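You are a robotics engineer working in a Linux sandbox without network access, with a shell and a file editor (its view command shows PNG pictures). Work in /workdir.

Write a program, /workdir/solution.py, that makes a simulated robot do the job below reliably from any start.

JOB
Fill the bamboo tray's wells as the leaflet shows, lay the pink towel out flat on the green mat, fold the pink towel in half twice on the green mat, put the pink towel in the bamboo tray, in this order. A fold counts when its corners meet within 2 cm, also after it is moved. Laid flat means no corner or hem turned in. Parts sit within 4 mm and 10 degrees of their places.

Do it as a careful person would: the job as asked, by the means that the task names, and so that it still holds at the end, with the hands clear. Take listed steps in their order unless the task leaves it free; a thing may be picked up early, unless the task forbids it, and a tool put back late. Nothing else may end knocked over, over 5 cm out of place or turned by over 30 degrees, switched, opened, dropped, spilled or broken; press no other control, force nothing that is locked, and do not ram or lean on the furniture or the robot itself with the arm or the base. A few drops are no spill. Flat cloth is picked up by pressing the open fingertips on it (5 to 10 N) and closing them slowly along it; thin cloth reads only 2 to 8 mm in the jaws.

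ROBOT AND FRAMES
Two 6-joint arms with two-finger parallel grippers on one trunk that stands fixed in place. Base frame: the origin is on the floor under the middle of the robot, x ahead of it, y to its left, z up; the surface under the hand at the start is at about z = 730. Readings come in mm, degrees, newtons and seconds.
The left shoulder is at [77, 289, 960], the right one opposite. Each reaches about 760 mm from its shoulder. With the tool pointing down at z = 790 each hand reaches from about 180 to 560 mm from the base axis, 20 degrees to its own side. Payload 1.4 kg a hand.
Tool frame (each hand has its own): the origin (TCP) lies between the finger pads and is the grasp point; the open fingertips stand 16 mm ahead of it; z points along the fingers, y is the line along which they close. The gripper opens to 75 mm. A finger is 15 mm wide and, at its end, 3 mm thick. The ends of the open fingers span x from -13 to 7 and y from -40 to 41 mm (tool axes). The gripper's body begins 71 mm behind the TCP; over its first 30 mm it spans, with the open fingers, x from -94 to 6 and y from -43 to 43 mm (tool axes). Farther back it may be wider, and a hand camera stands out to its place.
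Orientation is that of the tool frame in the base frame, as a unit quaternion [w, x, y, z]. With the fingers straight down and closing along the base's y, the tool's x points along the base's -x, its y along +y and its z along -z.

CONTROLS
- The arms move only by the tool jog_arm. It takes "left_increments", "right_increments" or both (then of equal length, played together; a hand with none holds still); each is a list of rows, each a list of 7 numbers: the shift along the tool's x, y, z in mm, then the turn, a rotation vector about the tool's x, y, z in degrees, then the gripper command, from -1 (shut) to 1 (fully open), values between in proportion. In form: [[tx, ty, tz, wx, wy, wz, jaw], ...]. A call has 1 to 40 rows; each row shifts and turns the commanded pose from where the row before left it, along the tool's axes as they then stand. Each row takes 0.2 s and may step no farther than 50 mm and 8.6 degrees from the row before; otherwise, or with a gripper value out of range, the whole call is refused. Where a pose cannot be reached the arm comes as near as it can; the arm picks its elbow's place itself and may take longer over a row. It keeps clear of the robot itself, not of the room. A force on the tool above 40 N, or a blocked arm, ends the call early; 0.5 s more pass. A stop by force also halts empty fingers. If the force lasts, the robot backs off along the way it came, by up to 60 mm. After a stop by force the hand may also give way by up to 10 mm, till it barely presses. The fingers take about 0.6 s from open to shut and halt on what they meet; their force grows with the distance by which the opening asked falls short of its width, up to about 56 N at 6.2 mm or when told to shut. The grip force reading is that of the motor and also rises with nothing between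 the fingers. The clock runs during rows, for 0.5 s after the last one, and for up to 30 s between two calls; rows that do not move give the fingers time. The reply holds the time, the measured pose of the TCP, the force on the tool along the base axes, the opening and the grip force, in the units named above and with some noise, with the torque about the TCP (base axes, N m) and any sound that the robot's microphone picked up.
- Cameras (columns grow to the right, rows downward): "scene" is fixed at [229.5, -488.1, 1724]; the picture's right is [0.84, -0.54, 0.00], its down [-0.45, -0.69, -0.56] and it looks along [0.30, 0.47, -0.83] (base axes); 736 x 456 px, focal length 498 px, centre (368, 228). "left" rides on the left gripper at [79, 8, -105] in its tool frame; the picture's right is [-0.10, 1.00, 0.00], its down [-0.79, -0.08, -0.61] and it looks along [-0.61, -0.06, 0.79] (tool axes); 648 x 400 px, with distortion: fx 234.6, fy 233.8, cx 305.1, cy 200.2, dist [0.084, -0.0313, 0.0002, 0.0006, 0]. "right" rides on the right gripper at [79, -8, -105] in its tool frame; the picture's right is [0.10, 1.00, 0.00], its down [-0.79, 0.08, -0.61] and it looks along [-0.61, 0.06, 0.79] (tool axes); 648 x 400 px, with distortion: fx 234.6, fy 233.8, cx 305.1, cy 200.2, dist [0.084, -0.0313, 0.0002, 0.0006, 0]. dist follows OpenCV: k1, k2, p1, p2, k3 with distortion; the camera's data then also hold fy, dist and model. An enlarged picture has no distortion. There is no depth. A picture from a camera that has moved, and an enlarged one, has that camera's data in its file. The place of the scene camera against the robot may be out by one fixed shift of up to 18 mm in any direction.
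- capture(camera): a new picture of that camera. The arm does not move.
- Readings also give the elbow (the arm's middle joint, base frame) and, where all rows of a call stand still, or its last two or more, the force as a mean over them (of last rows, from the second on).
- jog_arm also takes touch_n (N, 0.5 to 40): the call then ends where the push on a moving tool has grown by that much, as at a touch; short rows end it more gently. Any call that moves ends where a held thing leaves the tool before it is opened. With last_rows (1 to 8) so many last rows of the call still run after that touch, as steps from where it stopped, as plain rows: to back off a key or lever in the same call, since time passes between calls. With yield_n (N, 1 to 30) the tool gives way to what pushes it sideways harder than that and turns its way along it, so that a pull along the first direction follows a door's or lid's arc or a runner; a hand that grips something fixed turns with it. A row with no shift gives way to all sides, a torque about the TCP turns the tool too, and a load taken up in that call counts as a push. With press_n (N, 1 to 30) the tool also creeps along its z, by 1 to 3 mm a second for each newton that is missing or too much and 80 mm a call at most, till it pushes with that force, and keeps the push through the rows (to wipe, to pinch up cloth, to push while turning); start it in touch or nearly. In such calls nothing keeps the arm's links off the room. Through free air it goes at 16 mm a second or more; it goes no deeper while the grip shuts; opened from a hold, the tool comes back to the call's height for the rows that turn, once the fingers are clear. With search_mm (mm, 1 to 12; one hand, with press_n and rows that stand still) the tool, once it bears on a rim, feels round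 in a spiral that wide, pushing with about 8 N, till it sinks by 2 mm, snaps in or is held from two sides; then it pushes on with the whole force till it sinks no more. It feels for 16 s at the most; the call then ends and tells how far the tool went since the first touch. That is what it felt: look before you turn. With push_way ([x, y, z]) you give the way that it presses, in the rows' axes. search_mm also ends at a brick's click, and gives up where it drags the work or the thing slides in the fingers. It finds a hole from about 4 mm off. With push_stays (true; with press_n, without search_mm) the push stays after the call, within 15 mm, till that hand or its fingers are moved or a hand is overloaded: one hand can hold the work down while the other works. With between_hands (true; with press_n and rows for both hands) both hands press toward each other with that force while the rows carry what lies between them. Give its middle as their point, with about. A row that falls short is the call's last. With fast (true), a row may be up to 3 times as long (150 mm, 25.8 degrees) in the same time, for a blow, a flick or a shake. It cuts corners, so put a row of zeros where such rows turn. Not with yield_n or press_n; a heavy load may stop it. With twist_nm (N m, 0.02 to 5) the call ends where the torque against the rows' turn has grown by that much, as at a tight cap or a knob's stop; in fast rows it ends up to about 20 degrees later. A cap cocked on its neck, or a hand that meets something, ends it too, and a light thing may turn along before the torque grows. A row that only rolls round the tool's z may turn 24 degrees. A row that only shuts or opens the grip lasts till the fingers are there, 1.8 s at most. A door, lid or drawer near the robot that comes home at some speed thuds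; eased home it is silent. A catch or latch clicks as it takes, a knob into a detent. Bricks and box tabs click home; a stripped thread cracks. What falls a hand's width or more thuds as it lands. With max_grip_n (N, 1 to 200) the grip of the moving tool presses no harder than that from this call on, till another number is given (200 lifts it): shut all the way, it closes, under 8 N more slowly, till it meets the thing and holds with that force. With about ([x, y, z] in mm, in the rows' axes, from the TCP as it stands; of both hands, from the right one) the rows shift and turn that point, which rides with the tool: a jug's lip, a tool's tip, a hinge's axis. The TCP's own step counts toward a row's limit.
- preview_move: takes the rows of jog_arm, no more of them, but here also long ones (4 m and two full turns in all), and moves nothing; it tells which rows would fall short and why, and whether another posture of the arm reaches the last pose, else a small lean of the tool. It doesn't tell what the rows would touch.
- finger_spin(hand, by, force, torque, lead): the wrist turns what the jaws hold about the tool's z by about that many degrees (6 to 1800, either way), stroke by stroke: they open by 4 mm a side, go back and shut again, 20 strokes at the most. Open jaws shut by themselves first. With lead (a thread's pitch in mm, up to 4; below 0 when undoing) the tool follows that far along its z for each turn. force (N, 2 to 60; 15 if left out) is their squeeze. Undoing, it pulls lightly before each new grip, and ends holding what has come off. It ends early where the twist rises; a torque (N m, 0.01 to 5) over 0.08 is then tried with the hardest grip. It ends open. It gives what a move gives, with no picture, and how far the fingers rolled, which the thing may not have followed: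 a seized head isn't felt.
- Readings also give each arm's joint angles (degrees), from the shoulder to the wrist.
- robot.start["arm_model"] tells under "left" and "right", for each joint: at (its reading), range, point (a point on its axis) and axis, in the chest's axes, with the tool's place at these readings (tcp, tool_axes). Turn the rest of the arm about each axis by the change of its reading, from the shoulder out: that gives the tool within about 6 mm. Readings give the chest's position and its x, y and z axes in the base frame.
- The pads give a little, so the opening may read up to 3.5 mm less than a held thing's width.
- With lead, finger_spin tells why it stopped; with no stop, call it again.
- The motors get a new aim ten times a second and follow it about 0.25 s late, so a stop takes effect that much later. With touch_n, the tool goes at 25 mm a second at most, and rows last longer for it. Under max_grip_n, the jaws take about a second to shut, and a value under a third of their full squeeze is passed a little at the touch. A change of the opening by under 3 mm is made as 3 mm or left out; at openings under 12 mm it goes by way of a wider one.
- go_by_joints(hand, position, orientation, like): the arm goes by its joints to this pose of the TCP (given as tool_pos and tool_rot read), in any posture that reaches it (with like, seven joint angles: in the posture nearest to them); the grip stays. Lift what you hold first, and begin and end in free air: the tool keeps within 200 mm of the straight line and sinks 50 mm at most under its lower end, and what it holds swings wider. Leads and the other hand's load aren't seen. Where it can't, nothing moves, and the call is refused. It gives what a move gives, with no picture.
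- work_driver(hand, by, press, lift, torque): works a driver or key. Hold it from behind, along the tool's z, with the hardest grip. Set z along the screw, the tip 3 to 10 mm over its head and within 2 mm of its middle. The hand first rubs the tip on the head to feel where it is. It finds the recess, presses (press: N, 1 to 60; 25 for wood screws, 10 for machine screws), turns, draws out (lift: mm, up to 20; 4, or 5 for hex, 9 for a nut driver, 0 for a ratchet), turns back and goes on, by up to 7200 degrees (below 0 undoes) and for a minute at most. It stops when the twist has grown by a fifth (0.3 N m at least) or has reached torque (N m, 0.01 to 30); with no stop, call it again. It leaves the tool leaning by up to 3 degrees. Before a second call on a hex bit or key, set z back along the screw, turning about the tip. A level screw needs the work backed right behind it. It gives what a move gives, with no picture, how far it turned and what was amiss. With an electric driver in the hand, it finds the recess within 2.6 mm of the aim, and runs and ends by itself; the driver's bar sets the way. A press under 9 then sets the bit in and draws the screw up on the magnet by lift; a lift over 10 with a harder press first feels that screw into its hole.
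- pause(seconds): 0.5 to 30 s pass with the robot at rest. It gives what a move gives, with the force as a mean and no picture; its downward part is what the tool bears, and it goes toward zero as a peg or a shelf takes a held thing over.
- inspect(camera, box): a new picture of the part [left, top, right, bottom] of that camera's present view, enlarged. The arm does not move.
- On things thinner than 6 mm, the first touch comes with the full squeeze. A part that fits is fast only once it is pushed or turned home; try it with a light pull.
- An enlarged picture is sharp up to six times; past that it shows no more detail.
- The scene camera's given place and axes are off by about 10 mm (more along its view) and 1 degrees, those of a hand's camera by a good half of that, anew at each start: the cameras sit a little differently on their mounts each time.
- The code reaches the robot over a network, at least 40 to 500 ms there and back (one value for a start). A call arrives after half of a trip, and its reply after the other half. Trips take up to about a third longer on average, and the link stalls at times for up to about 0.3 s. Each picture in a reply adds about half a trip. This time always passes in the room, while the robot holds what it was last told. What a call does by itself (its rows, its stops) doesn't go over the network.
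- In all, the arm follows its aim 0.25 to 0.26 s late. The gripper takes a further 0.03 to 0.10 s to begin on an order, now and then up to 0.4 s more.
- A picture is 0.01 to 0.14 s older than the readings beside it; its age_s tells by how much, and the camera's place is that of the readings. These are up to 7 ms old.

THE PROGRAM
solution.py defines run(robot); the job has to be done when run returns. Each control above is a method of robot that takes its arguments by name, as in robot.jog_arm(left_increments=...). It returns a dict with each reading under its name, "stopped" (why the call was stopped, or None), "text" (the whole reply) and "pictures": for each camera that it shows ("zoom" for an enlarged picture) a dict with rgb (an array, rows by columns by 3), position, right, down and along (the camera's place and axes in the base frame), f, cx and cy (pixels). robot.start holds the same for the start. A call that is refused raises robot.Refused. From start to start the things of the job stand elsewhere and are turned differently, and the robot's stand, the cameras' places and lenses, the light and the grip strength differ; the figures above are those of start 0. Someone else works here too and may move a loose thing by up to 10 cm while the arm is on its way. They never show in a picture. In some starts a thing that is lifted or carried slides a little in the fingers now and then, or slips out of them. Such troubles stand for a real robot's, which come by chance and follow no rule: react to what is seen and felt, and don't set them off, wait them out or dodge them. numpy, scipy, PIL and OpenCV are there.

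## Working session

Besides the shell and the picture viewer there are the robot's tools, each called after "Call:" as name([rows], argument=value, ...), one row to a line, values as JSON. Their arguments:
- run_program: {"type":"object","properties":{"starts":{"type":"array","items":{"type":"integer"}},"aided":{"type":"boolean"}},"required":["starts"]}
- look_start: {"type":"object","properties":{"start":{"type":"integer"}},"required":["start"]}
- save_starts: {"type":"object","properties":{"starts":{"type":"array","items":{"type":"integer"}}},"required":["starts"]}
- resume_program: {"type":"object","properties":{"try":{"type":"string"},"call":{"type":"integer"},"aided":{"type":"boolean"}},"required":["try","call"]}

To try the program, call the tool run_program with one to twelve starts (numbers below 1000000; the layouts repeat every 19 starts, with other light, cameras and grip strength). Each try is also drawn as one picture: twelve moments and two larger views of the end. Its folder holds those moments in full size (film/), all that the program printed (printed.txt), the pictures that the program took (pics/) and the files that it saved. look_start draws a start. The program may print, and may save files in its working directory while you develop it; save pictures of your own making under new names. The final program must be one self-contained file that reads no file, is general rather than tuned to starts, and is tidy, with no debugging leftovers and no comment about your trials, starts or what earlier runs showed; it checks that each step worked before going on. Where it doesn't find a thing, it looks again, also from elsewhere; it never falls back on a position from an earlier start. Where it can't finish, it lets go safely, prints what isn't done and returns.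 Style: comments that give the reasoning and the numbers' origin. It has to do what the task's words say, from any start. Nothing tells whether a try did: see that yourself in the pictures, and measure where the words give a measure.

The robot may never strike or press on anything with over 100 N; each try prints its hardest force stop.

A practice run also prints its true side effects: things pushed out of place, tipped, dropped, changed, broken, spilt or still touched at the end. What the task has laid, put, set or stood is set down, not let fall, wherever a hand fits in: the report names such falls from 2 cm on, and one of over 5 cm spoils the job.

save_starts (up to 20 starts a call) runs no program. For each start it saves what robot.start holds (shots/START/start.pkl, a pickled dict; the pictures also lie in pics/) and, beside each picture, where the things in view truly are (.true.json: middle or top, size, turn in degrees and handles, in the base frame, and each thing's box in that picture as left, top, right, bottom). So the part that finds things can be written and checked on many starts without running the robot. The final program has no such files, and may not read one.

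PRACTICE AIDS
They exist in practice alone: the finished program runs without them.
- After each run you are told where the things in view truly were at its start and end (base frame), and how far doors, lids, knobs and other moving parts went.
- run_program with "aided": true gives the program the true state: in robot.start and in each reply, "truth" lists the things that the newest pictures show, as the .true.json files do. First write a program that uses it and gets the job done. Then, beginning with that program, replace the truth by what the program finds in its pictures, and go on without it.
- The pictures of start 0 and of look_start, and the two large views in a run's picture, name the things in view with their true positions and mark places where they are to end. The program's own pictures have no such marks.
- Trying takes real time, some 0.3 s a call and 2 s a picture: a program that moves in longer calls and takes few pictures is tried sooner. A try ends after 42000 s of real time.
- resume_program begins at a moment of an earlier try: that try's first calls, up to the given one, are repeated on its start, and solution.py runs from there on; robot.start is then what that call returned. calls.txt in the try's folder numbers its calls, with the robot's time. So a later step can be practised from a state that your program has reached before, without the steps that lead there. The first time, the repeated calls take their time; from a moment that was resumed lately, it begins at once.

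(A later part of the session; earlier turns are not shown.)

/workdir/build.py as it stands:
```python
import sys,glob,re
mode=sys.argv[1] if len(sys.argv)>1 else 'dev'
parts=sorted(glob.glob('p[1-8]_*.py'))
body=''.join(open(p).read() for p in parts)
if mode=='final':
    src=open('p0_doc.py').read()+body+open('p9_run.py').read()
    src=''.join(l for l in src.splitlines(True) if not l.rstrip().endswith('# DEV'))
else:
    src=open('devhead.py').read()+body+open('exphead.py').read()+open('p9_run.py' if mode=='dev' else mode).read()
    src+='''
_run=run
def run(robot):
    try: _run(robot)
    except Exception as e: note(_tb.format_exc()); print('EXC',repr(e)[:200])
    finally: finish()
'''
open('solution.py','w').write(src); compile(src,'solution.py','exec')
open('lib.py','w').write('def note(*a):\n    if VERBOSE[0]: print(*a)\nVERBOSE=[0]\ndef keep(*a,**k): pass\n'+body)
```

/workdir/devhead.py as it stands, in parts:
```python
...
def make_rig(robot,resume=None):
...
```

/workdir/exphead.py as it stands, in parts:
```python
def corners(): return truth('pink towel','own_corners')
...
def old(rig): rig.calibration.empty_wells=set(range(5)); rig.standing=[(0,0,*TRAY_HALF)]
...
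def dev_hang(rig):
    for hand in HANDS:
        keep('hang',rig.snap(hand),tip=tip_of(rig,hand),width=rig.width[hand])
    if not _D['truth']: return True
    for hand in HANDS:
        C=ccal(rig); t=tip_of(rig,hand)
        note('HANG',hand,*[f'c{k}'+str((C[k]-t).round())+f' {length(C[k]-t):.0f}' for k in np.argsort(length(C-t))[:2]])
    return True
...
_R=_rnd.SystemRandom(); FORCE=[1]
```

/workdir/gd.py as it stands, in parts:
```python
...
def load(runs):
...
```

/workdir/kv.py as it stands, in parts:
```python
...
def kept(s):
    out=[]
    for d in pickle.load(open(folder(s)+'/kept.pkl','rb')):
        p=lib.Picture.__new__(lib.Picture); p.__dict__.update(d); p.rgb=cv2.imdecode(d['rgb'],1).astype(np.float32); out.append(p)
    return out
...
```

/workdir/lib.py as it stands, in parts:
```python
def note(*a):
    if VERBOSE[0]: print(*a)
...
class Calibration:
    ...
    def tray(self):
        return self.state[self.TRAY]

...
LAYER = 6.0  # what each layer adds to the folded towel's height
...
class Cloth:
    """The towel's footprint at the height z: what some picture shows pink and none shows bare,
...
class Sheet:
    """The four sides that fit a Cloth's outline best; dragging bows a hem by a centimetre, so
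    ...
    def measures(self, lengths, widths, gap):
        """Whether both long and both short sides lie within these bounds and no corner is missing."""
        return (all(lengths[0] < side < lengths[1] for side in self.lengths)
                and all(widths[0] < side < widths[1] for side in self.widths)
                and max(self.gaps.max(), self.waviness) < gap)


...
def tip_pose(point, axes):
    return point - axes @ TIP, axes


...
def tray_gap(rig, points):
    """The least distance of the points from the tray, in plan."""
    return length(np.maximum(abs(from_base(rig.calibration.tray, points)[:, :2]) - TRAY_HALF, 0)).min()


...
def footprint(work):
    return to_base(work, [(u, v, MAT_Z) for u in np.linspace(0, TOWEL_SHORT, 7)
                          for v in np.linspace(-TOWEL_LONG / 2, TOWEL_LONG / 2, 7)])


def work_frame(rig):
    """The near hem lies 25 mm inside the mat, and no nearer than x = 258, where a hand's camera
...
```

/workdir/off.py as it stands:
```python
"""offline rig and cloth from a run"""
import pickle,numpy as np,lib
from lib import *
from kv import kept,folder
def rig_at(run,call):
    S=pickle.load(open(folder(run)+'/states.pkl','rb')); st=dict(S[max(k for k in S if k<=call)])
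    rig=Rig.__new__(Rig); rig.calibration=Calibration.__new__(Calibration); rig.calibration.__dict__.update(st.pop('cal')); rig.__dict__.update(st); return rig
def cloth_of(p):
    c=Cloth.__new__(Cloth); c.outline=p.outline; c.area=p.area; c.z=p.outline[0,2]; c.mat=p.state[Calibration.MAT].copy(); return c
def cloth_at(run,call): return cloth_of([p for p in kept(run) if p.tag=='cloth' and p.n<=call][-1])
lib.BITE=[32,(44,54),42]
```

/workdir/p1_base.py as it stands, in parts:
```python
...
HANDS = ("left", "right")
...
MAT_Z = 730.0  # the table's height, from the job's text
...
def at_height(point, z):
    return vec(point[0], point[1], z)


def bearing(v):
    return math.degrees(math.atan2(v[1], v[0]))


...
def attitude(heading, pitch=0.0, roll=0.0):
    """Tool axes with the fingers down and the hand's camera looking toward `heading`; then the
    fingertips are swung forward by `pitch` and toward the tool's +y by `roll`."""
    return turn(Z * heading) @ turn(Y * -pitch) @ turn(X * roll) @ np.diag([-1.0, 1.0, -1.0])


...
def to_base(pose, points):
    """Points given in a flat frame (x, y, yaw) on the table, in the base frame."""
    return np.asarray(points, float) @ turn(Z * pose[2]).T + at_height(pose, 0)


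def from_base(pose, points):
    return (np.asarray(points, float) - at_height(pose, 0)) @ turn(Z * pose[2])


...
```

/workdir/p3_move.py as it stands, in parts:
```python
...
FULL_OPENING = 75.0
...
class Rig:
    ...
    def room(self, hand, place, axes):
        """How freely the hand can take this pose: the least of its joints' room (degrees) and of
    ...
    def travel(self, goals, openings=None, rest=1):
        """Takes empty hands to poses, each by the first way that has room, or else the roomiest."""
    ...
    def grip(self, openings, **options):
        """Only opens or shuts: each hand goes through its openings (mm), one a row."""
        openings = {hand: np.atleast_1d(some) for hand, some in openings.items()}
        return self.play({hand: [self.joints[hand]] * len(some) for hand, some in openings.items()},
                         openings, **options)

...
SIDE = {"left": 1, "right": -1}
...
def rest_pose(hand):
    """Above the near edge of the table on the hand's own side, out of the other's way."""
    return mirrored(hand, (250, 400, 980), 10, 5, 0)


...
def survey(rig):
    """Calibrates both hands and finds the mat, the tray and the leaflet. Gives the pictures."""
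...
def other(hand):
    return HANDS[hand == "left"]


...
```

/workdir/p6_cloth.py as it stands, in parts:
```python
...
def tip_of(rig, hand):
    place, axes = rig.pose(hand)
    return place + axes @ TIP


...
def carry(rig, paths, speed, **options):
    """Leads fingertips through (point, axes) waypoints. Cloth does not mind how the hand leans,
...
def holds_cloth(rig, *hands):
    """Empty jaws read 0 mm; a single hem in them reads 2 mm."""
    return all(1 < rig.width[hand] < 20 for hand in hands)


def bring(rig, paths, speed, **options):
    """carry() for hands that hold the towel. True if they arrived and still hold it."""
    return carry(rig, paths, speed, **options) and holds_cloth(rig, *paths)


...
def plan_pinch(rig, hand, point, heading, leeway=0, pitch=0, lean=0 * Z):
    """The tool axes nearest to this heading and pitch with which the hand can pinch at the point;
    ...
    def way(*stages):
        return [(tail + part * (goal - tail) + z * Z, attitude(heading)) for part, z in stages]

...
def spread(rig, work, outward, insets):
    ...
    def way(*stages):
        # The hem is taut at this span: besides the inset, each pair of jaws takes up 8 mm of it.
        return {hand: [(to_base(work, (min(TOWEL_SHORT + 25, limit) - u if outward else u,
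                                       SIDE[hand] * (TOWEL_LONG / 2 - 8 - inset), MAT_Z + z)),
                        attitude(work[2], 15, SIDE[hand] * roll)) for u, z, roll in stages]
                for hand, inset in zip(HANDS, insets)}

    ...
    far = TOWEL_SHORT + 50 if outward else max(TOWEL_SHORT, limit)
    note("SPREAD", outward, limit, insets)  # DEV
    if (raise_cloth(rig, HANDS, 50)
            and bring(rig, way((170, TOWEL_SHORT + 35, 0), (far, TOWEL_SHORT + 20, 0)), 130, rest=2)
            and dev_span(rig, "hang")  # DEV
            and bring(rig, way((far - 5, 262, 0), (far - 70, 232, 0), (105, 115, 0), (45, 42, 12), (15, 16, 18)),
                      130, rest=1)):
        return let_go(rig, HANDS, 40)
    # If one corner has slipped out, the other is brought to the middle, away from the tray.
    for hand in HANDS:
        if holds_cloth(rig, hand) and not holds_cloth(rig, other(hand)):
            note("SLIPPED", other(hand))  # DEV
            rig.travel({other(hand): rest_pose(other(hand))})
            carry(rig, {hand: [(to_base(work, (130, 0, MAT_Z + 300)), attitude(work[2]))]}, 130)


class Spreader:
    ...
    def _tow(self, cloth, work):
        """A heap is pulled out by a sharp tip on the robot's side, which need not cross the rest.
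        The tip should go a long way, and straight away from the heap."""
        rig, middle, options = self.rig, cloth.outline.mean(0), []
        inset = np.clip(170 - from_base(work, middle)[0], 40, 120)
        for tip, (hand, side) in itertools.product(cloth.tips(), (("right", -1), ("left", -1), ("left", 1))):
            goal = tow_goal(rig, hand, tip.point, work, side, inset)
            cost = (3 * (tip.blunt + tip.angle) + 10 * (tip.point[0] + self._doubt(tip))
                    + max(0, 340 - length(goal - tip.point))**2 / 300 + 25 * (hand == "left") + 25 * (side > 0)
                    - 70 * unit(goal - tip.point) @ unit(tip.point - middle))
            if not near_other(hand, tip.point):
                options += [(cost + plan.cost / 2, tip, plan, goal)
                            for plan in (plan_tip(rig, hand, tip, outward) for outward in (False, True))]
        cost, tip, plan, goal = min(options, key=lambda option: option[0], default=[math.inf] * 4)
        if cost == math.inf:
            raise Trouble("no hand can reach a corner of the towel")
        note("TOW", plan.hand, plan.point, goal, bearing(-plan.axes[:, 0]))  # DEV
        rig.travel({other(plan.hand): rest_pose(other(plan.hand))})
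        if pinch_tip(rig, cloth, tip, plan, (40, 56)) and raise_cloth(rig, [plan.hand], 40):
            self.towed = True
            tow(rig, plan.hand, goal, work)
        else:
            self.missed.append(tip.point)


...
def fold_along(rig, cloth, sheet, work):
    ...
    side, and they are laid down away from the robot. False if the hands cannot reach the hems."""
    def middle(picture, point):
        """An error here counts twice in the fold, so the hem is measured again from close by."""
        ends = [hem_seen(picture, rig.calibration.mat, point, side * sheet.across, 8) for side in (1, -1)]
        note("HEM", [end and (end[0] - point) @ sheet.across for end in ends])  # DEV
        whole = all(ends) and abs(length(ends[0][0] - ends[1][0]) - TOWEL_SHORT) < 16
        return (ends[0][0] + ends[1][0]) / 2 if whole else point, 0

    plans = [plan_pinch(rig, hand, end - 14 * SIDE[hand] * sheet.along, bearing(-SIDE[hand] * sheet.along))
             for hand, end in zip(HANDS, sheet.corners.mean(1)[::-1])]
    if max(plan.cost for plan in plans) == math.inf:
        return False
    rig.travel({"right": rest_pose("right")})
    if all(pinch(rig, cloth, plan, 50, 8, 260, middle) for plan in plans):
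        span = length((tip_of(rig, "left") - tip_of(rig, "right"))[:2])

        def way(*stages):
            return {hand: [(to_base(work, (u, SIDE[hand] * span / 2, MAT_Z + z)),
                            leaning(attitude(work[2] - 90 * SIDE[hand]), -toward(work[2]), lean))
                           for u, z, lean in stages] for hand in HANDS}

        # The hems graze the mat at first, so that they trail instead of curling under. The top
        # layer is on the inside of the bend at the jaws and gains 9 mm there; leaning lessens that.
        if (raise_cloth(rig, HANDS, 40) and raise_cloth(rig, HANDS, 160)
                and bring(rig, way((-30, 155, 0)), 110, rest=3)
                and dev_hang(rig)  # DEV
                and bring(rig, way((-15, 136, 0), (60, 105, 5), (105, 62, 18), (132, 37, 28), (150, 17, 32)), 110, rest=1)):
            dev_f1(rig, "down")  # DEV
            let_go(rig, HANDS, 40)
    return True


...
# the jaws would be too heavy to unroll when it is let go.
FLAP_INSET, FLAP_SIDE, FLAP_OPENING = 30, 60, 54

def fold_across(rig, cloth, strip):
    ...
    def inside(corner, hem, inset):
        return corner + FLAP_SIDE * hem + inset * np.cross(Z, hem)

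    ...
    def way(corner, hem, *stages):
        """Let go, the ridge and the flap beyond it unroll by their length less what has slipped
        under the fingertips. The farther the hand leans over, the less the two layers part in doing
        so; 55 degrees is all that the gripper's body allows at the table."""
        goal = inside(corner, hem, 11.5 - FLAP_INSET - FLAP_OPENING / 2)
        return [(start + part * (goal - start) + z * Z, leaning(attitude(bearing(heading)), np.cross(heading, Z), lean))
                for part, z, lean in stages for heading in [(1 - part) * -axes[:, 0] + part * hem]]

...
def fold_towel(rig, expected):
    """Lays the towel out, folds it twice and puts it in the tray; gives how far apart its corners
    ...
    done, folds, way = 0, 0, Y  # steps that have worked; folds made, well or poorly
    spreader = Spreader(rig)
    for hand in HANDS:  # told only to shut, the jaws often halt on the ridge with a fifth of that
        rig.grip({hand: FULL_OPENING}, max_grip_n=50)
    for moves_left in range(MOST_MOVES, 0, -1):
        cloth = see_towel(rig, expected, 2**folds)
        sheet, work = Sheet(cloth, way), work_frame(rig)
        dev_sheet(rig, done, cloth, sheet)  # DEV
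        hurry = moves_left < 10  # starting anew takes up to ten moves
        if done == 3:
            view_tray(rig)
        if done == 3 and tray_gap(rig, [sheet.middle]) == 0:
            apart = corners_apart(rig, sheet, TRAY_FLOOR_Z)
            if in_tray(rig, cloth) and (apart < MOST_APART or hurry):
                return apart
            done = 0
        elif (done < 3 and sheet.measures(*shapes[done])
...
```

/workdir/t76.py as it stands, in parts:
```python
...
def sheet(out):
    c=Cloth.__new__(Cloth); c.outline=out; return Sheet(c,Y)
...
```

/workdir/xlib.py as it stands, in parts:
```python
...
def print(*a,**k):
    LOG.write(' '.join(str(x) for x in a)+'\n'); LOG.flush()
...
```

```bash
cd /workdir; cat > t90.py <<'E'
from off import *
for call in (222,435,561):
    rig=rig_at('105_start84',call); cloth=cloth_at('105_start84',call); sheet=Sheet(cloth,Y)
    end=sheet.corners.mean(1)[0]; p=end+14*sheet.along; print(call,p.round(),work_frame(rig).round(),rig.calibration.tray.round(),tray_gap(rig,footprint(work_frame(rig))))
    for sw in (0,-10,-20):
        print(sw,[(t,[round(rig.room('right',*tip_pose(at_height(p,MAT_Z+up),attitude(bearing(sheet.along)+sw,t))),1) for up in (3,100)]) for t in (20,30,35,40,45,50)])
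E
python t90.py; grep -h -A1 "SLIPPED" runs/10[345]_*/log.txt | grep -c SLIPPED;  grep -h -B1 "SLIPPED" runs/10[345]_*/log.txt | grep -v "^--" | cut -c1-150 | sed -E 's/F\[[^]]*\]//g' | paste - - | cut -c1-150
```

```text
222 [442. 151. 730.] [288. 330.   0.] [ 497. -110.  161.] 46.002268387345424
0 [(20, [-11.7, -11.7]), (30, [np.float64(3.2), -0.7]), (35, [np.float64(-3.0), 19.7]), (40, [np.float64(-9.3), 31.2]), (45, [np.float64(-15.7), np.float64(32.8)]), (50, [np.float64(-20.6), np.float64(26.5)])]
-10 [(20, [-11.7, -11.7]), (30, [np.float64(3.2), 13.3]), (35, [np.float64(-3.0), 28.5]), (40, [np.float64(-8.9), np.float64(39.2)]), (45, [np.float64(-12.4), np.float64(32.8)]), (50, [np.float64(-18.8), np.float64(26.5)])]
-20 [(20, [-11.7, -11.7]), (30, [np.float64(3.6), 19.7]), (35, [np.float64(0.3), 33.8]), (40, [np.float64(-6.1), np.float64(39.2)]), (45, [np.float64(-12.4), np.float64(32.8)]), (50, [np.float64(-18.8), np.float64(26.5)])]
435 [436. 144. 730.] [288. 330.   0.] [ 498. -108.  161.] 44.22766886073097
0 [(20, [-11.7, -11.7]), (30, [np.float64(3.2), 12.2]), (35, [np.float64(-3.0), 26.3]), (40, [np.float64(-9.3), 36.3]), (45, [np.float64(-15.7), np.float64(32.8)]), (50, [np.float64(-18.8), np.float64(26.5)])]
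-10 [(20, [-11.7, -11.7]), (30, [np.float64(3.2), 21.0]), (35, [np.float64(-3.0), 33.8]), (40, [np.float64(-6.9), np.float64(39.2)]), (45, [np.float64(-12.4), np.float64(32.8)]), (50, [np.float64(-18.8), np.float64(26.5)])]
-20 [(20, [-11.7, -11.7]), (30, [np.float64(5.6), 26.2]), (35, [np.float64(0.3), 38.6]), (40, [np.float64(-6.1), np.float64(39.2)]), (45, [np.float64(-12.4), np.float64(32.8)]), (50, [np.float64(-18.8), np.float64(26.5)])]
561 [429. 145. 730.] [288. 330.   0.] [ 498. -110.  161.] 45.99252940081024
0 [(20, [-11.7, -11.7]), (30, [np.float64(3.2), 14.0]), (35, [np.float64(-3.0), 27.1]), (40, [np.float64(-9.3), 36.7]), (45, [np.float64(-15.7), np.float64(32.8)]), (50, [np.float64(-18.8), np.float64(26.5)])]
-10 [(20, [-11.7, -11.7]), (30, [np.float64(3.2), 22.8]), (35, [np.float64(-3.0), 34.9]), (40, [np.float64(-6.1), np.float64(39.2)]), (45, [np.float64(-12.4), np.float64(32.8)]), (50, [np.float64(-18.8), np.float64(26.5)])]
-20 [(20, [0.8, -11.7]), (30, [np.float64(6.3), 28.1]), (35, [np.float64(0.3), 39.9]), (40, [np.float64(-6.1), np.float64(39.2)]), (45, [np.float64(-12.4), np.float64(32.8)]), (50, [np.float64(-18.8), np.float64(26.5)])]
10
#388 903s   jog 21  l [561.0, 313.4, 759.9]  w3.1 g55.9 r [557.2, -28.6, 754.5]  w0.0 g36.2 ['stopped in row 20 (r	#388 903s SLIPPED right
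#349 763s   jog 6  l [298.3, 434.9, 775.4]  w0.8 g0.0 r [284.6, 105.6, 780.6]  w3.0 g53.0 ['stopped in row 4 (left h	#349 763s SLIPPED left
#417 917s   jog 22  l [483.7, 304.3, 877.3]  w2.6 g60.1 r [408.4, -64.2, 872.8]  w0.0 g41.1 ['stopped in row 5 (r	#417 917s SLIPPED right
#448 822s   jog 6  l [482.6, 342.8, 777.3]  w0.3 g0.0 r [519.2, -5.7, 779.9]  w4.9 g7.4 ['stopped in row 5 (left	#448 822s SLIPPED left
#211 300s   jog 29  l [431.0, 208.0, 952.8]  w3.6 g55.3 r [344.3, -82.0, 963.2]  w0.0 g42.5 ['stopped in row 14 (ri	#211 300s SLIPPED right
#766 1533s   jog 6  l [461.1, 328.1, 792.1]  w0.0 g42.2 r [315.3, -14.3, 791.4]  w6.8 g34.2 ['stopped in row 6 (lef	#766 1533s SLIPPED left
#361 670s   jog 25  l [285.5, 354.2, 758.7]  w3.2 g58.5 r [281.1, 25.9, 757.9]  w0.8 g58.3 	#361 670s SLIPPED right
#391 732s   jog 24  l [334.6, 276.2, 867.9]  w3.2 g57.5 r [405.8, -3.1, 859.7]  w0.0 g34.4 ['stops so far: 1, the	#391 732s SLIPPED right
#243 460s   jog 22  l [353.3, 514.6, 859.6]  w3.6 g43.3 r [345.1, 166.6, 855.0]  w0.0 g0.8 ['stopped in row 5 (right 	#243 460s SLIPPED right
#226 323s   jog 6  l [539.4, 177.0, 781.2]  w3.8 g57.1 r [325.2, -57.8, 781.6]  w0.0 g44.2 ['stopped in row 5 (right	#226 323s SLIPPED right
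```

```bash
cd /workdir; cat > t91.py <<'E'
import glob,re,numpy as np,pickle,sys
from off import *
rows=[]
for f in sorted(sum((glob.glob(f'runs/{r}_*') for r in sys.argv[1:]),[])):
    log=open(f+'/log.txt').read(); ns=[int(m) for m in re.findall(r'#(\d+) \d+s SHEET 1 ',log)]
    if not ns: continue
    K=pickle.load(open(f+'/kept.pkl','rb'))
    for k in K:
        if k['tag']=='cloth' and k['n'] in ns:
            c=Cloth.__new__(Cloth); c.outline=k['outline']; s=Sheet(c,Y)
            if not s.measures((385, 430), (122, 158), 18): continue
            C=np.array(next(t['own_corners'] for t in k['truth'] if t['name']=='pink towel' and 'own_corners' in t),float); o=np.argsort(C[:,1])
            for e in (0,1):
                a,b=sorted(C[o[2*e:2*e+2]],key=lambda c:c[2]); rows.append((e,s.widths[e],(b-a)@s.across,(b-a)@s.along))
R=np.array(rows)
for e in (0,1):
    r=R[R[:,0]==e]; r=r[np.argsort(r[:,2])]; print(e,len(r),'mean',np.median(r[:,2:],0).round(1),' '.join(f'{x[2]:.0f}:{x[1]:.0f}' for x in r))
E
python t91.py 095 102 105
```

```text
0 58 mean [-8.1  3.3] -23:147 -18:138 -18:151 -17:142 -17:147 -14:141 -14:141 -14:140 -14:138 -13:144 -13:142 -13:142 -12:146 -11:144 -10:139 -10:141 -10:144 -10:146 -10:145 -10:144 -9:138 -9:141 -9:142 -9:136 -9:141 -9:144 -8:145 -8:141 -8:139 -8:146 -8:144 -8:145 -7:142 -7:147 -7:143 -7:137 -7:141 -7:133 -6:139 -6:141 -6:147 -6:140 -6:145 -6:141 -6:140 -6:148 -6:138 -6:142 -6:139 -5:150 -5:144 -4:140 -3:151 -2:140 -2:143 11:135 15:151 15:138
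1 58 mean [-9.  -0.3] -21:146 -18:147 -16:144 -15:150 -14:138 -14:146 -14:148 -13:143 -13:144 -12:144 -12:143 -12:144 -12:145 -12:145 -12:141 -11:144 -11:141 -11:151 -11:145 -10:146 -10:145 -10:146 -10:142 -10:139 -10:145 -10:141 -10:147 -9:138 -9:145 -9:139 -9:144 -9:141 -9:145 -8:147 -8:141 -8:148 -8:148 -8:151 -8:147 -8:144 -8:145 -8:139 -7:144 -7:143 -7:139 -7:143 -7:140 -7:141 -7:146 -7:147 -6:147 -6:146 -6:144 -6:142 -6:140 -5:141 -5:144 -5:145
```

```bash
cd /workdir; for f in runs/09[3-9]_* runs/10*; do n=${f##*start}; if [ $((n%19)) = 6 ] || [ $((n%19)) = 5 ] || [ $((n%19)) = 3 ]; then echo "$f L$((n%19)): $(grep -E 'SHEET|PAIR|TOW ' $f/log.txt | head -7 | sed -E 's/^#[0-9]+ [0-9]+s //; s/ L \[.*//; s/ +/ /g; s/ 73[05]\. ?//g' | tr '\n' '|' | cut -c1-330)"; fi; done 2>/dev/null | tail -14
```

```text
runs/093_start5 L5: SHEET 0 area 33|TOW right [470.4 94.5] [ 291.9 -175.2] 11.8|SHEET 0 area 60|PAIR 22.1 [592.6 0.6] [ 258. -184.4] True [15.0, 0.0]|PAIR -30.3 [434.7 190.3] [ 258. -184.4] False [0.0, 15.0]|SHEET 0 area 114|SHEET 1 area 59|
runs/093_start6 L6: SHEET 0 area 33|TOW right [479.3 96.7] [ 341.6 -174.5] -10.7|SHEET 0 area 60|PAIR 18.0 [633.9 5.] [ 320.5 -205.8] True [25.0, 0.0]|PAIR -48.5 [436.8 173.4] [ 320.5 -205.8] False [0.0, 0.0]|SHEET 0 area 113|SHEET 1 area 60|
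runs/095_start22 L3: 
runs/101_start41 L3: SHEET 0 area 32|TOW right [459.8 131.8] [ 322.8 -175.1] -5.1|SHEET 0 area 64|PAIR 23.7 [609.5 19.5] [ 301.8 -212.] True [15.0, 0.0]|SHEET 0 area 115|SHEET 1 area 60|SHEET 2 area 30|
runs/101_start43 L5: SHEET 0 area 33|TOW right [470.1 94.] [ 327.2 -175.4] 15.8|SHEET 0 area 58|PAIR 7.9 [612.7 17.2] [ 323.7 -200.9] True [20.0, 0.0]|SHEET 0 area 106|PAIR 25.8 [597.6 318.6] [564.2 -71.] True [0.0, 10.0]|PAIR -17.1 [322. 344.9] [362.5 -63.4] False [0.0, 0.0]|
runs/101_start44 L6: SHEET 0 area 33|TOW right [481. 96.] [ 376. -174.5] -4.2|SHEET 0 area 59|PAIR 13.0 [657.8 12.6] [ 361.7 -212.5] True [31.0, 0.0]|PAIR -50.2 [468.7 178.8] [ 361.7 -212.5] False [0.0, 0.0]|SHEET 0 area 113|PAIR 66.4 [631.5 346.8] [604.3 -55.3] True [5.0, 20.0]|
runs/103_start5 L5: SHEET 0 area 33|TOW right [469.9 97.2] [327.6 -55.4] 15.7|SHEET 0 area 54|PAIR 3.7 [657.9 57.8] [310.2 -72.2] True [31.0, 0.0]|SHEET 0 area 116|SHEET 0 area 62|PAIR 74.4 [326.1 362.2] [322.2 -54.8] False [0.0, 0.0]|
runs/103_start6 L6: SHEET 0 area 33|TOW right [481.4 96.] [ 377.2 -143.9] -16.9|SHEET 0 area 55|PAIR 14.8 [667.8 48.9] [ 371. -178.9] True [31.0, 0.0]|PAIR -46.0 [458. 183.9] [ 371. -178.9] False [0.0, 0.0]|SHEET 0 area 112|SHEET 0 area 62|
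runs/105_start79 L3: SHEET 0 area 31|TOW right [459.3 131.4] [ 321.6 -175.1] 10.7|SHEET 0 area 70|PAIR -1.1 [606.6 19.9] [ 331.8 -224.8] True [15.0, 0.0] (27, 27)|PAIR -19.5 [606.6 19.9] [ 299.6 -201.3] True [15.0, 0.0] (27, 27)|SHEET 0 area 115|SHEET 1 area 60|
runs/105_start81 L5: SHEET 0 area 33|TOW right [469.6 94.3] [ 326.5 -135.3] 12.7|SHEET 0 area 61|PAIR 15.2 [637.5 28.1] [ 305.9 -143.8] True [50.0, 0.0] (50, 27)|SHEET 0 area 114|SHEET 1 area 58|SHEET 2 area 29|
runs/105_start82 L6: SHEET 0 area 33|TOW right [480. 96.1] [ 376.8 -174.3] -6.0|SHEET 0 area 59|PAIR 15.3 [656.7 18.4] [ 352.3 -202.3] True [inf, 0.0] (27, 27)|PAIR -42.9 [447.3 166.8] [ 352.3 -202.3] False [0.0, 0.0] (27, 27)|SHEET 0 area 57|SHEET 0 area 62|
```

```bash
cd /workdir; python - <<'E'
s=open('p6_cloth.py').read()
def rep(a,b):
    global s
    assert s.count(a)==1,(a,s.count(a)); s=s.replace(a,b)
rep('''        inset = np.clip(170 - from_base(work, middle)[0], 40, 120)
''','''        # Where the mat lies far off, the tip goes nearer its edge, to keep the heap's far end in reach.
        inset = np.clip(170 - from_base(work, middle)[0], min(40, 340 - work[0]), 120)
''')
rep('''            rig.travel({other(hand): rest_pose(other(hand))})
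            carry(rig, {hand: [(to_base(work, (130, 0''','''            rig.grip({other(hand): FULL_OPENING})
            rig.travel({other(hand): rest_pose(other(hand))})
            carry(rig, {hand: [(to_base(work, (130, 0''')
rep('''    # If one corner has slipped out, the other is brought to the middle, away from the tray.
    for hand in HANDS:
        if holds_cloth(rig, hand) and not holds_cloth(rig, other(hand)):''','''    # If one corner has slipped out up in the air, the other is brought to the middle, off the tray.
    for hand in HANDS:
        if holds_cloth(rig, hand) and not holds_cloth(rig, other(hand)) and tip_of(rig, hand)[2] > MAT_Z + 30:''')
rep('''    plans = [plan_pinch(rig, hand, end - 14 * SIDE[hand] * sheet.along, bearing(-SIDE[hand] * sheet.along))
             for hand, end in zip(HANDS, sheet.corners.mean(1)[::-1])]
''','''    # A hand stands square to its hem unless it cannot reach that way.
    plans = [min((plan_pinch(rig, hand, end - 14 * SIDE[hand] * sheet.along, bearing(-SIDE[hand] * sheet.along), leeway)
                  for leeway in (0, 10, 20)), key=lambda plan: plan.cost == math.inf)
             for hand, end in zip(HANDS, sheet.corners.mean(1)[::-1])]
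''')
rep('''                and bring(rig, way((-30, 155, 0)), 110, rest=3)
                and dev_hang(rig)  # DEV
                and bring(rig, way((-15, 136, 0), (60, 105, 5), (105, 62, 18), (132, 37, 28), (150, 17, 32)), 110, rest=1)):''',
'''                and bring(rig, way((-22, 153, 30)), 110, rest=3)
                and dev_hang(rig)  # DEV
                and bring(rig, way((-7, 132, 30), (64, 102, 30), (106, 61, 30), (132, 37, 30), (150, 17, 32)), 110, rest=1)):''')
rep("FLAP_INSET, FLAP_SIDE, FLAP_OPENING = 30, 60, 54","FLAP_INSET, FLAP_SIDE, FLAP_OPENING = 32, 54, 54")
rep("goal = inside(corner, hem, 11.5 - FLAP_INSET - FLAP_OPENING / 2)","goal = inside(corner, hem, 15 - FLAP_INSET - FLAP_OPENING / 2) - 3 * hem")
open('p6_cloth.py','w').write(s)
E
cat > exp_fold.py <<'E'
MOST_MOVES=14
_fa=fold_across
def fold_across(rig,cloth,strip):
    global FLAP_SIDE,FLAP_INSET
    FLAP_SIDE=_R.choice([49,55]); FLAP_INSET=32; note('VAR',FLAP_SIDE,FLAP_INSET); return _fa(rig,cloth,strip)
_ca=corners_apart
def corners_apart(rig,packet,floor):
    _ca(rig,packet,floor); return 30
_un=unfold
def run(robot):
    rig=make_rig(robot); pictures=survey(rig); heap=Cloth(pictures,rig.calibration.mat,MAT_Z+LAYER); old(rig)
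    global see_towel,unfold
    n=[0]; st=see_towel
    def see(*a):
        n[0]+=1; return st(*a)
    def un(*a):
        if n[0]>MOST_MOVES-5: raise SystemError('enough')
        return _un(*a)
    see_towel=see; unfold=un
    try: fold_towel(rig,heap.outline[::15])
    except (Trouble,SystemError) as e: note('END',e)
E
sed -i 's/hurry = moves_left < 10  # starting anew takes up to ten moves/hurry = moves_left < 10  # starting anew takes up to ten moves\n        hurry = hurry and MOST_MOVES > 20  # DEV/' p6_cloth.py
python build.py exp_fold.py; cat qs.py
```

```text
"""qs.py run...: one line per fold attempt"""
import re,glob,sys
for f in sorted(sum((glob.glob(f'runs/{r}_*/log.txt') for r in sys.argv[1:]),[])):
    L=open(f).read().split('\n'); out=f.split('/')[1][2:].replace('start','')
    for l in L:
        t=l.split(' ',2)[-1]
        q=lambda:' '.join(f'{a},{b}' for a,b,c in re.findall(r'\((-?\d+), (-?\d+), (-?\d+)\)',t)[1:])+' m'+t.split('max ')[1]
        if t.startswith('VAR'): out+=' '+t[4:].replace('skew ','k')
        elif t.startswith('PAIR'): pass
        elif t.startswith('TOW '): out+=' T'
        elif t.startswith('SPREAD'): out+=' '+('O' if 'True' in t else 'I')+('' if '(27, 27)' in t or '(' not in t else t[t.index('('):].replace(' ',''))
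        elif t.startswith('HEAD'): out+=' H'+t.split()[1]+':'
        elif t.startswith('SCRAMBLE'): out+=' |'+t.split()[1]
        elif t.startswith('SLIPPED'): out+='slip'
        elif t.startswith('RIM'): out+=' rim'
        elif t.startswith('FLAT'): out+='*'
        elif t.startswith('LEAN'): out+=' |F'
        elif t.startswith('F1'): out+=' '+','.join(t.split()[1:])
        elif t.startswith('W '): pass
        elif t.startswith('Q unrolled'): out+=' |U '+q()
        elif t.startswith('Q before'): out+=' |B '+q()
        elif t.startswith('Q free'): out+=' |T '+q()
        elif t.startswith('GAP'): out+=' g'+t.split()[1]
        elif t.startswith('UNDO'): out+=' ||undo'+t.split()[2]
        elif t.startswith('BACK'): out+=' BACK'+t.split()[1]
        elif t.startswith('SHAKE'): out+=' H'
        elif t.startswith('END drag'): out+=' d%.0f'%float(t.split()[2])
        elif t.startswith('OPEN'): out+=' O'
        elif t.startswith('ONE'): out+=' ONE'
        elif t.startswith('SHEET 0'): out+=' '+t.split()[3]
        elif t.startswith('TROUBLE'): out+=' !'
    print(out)
```

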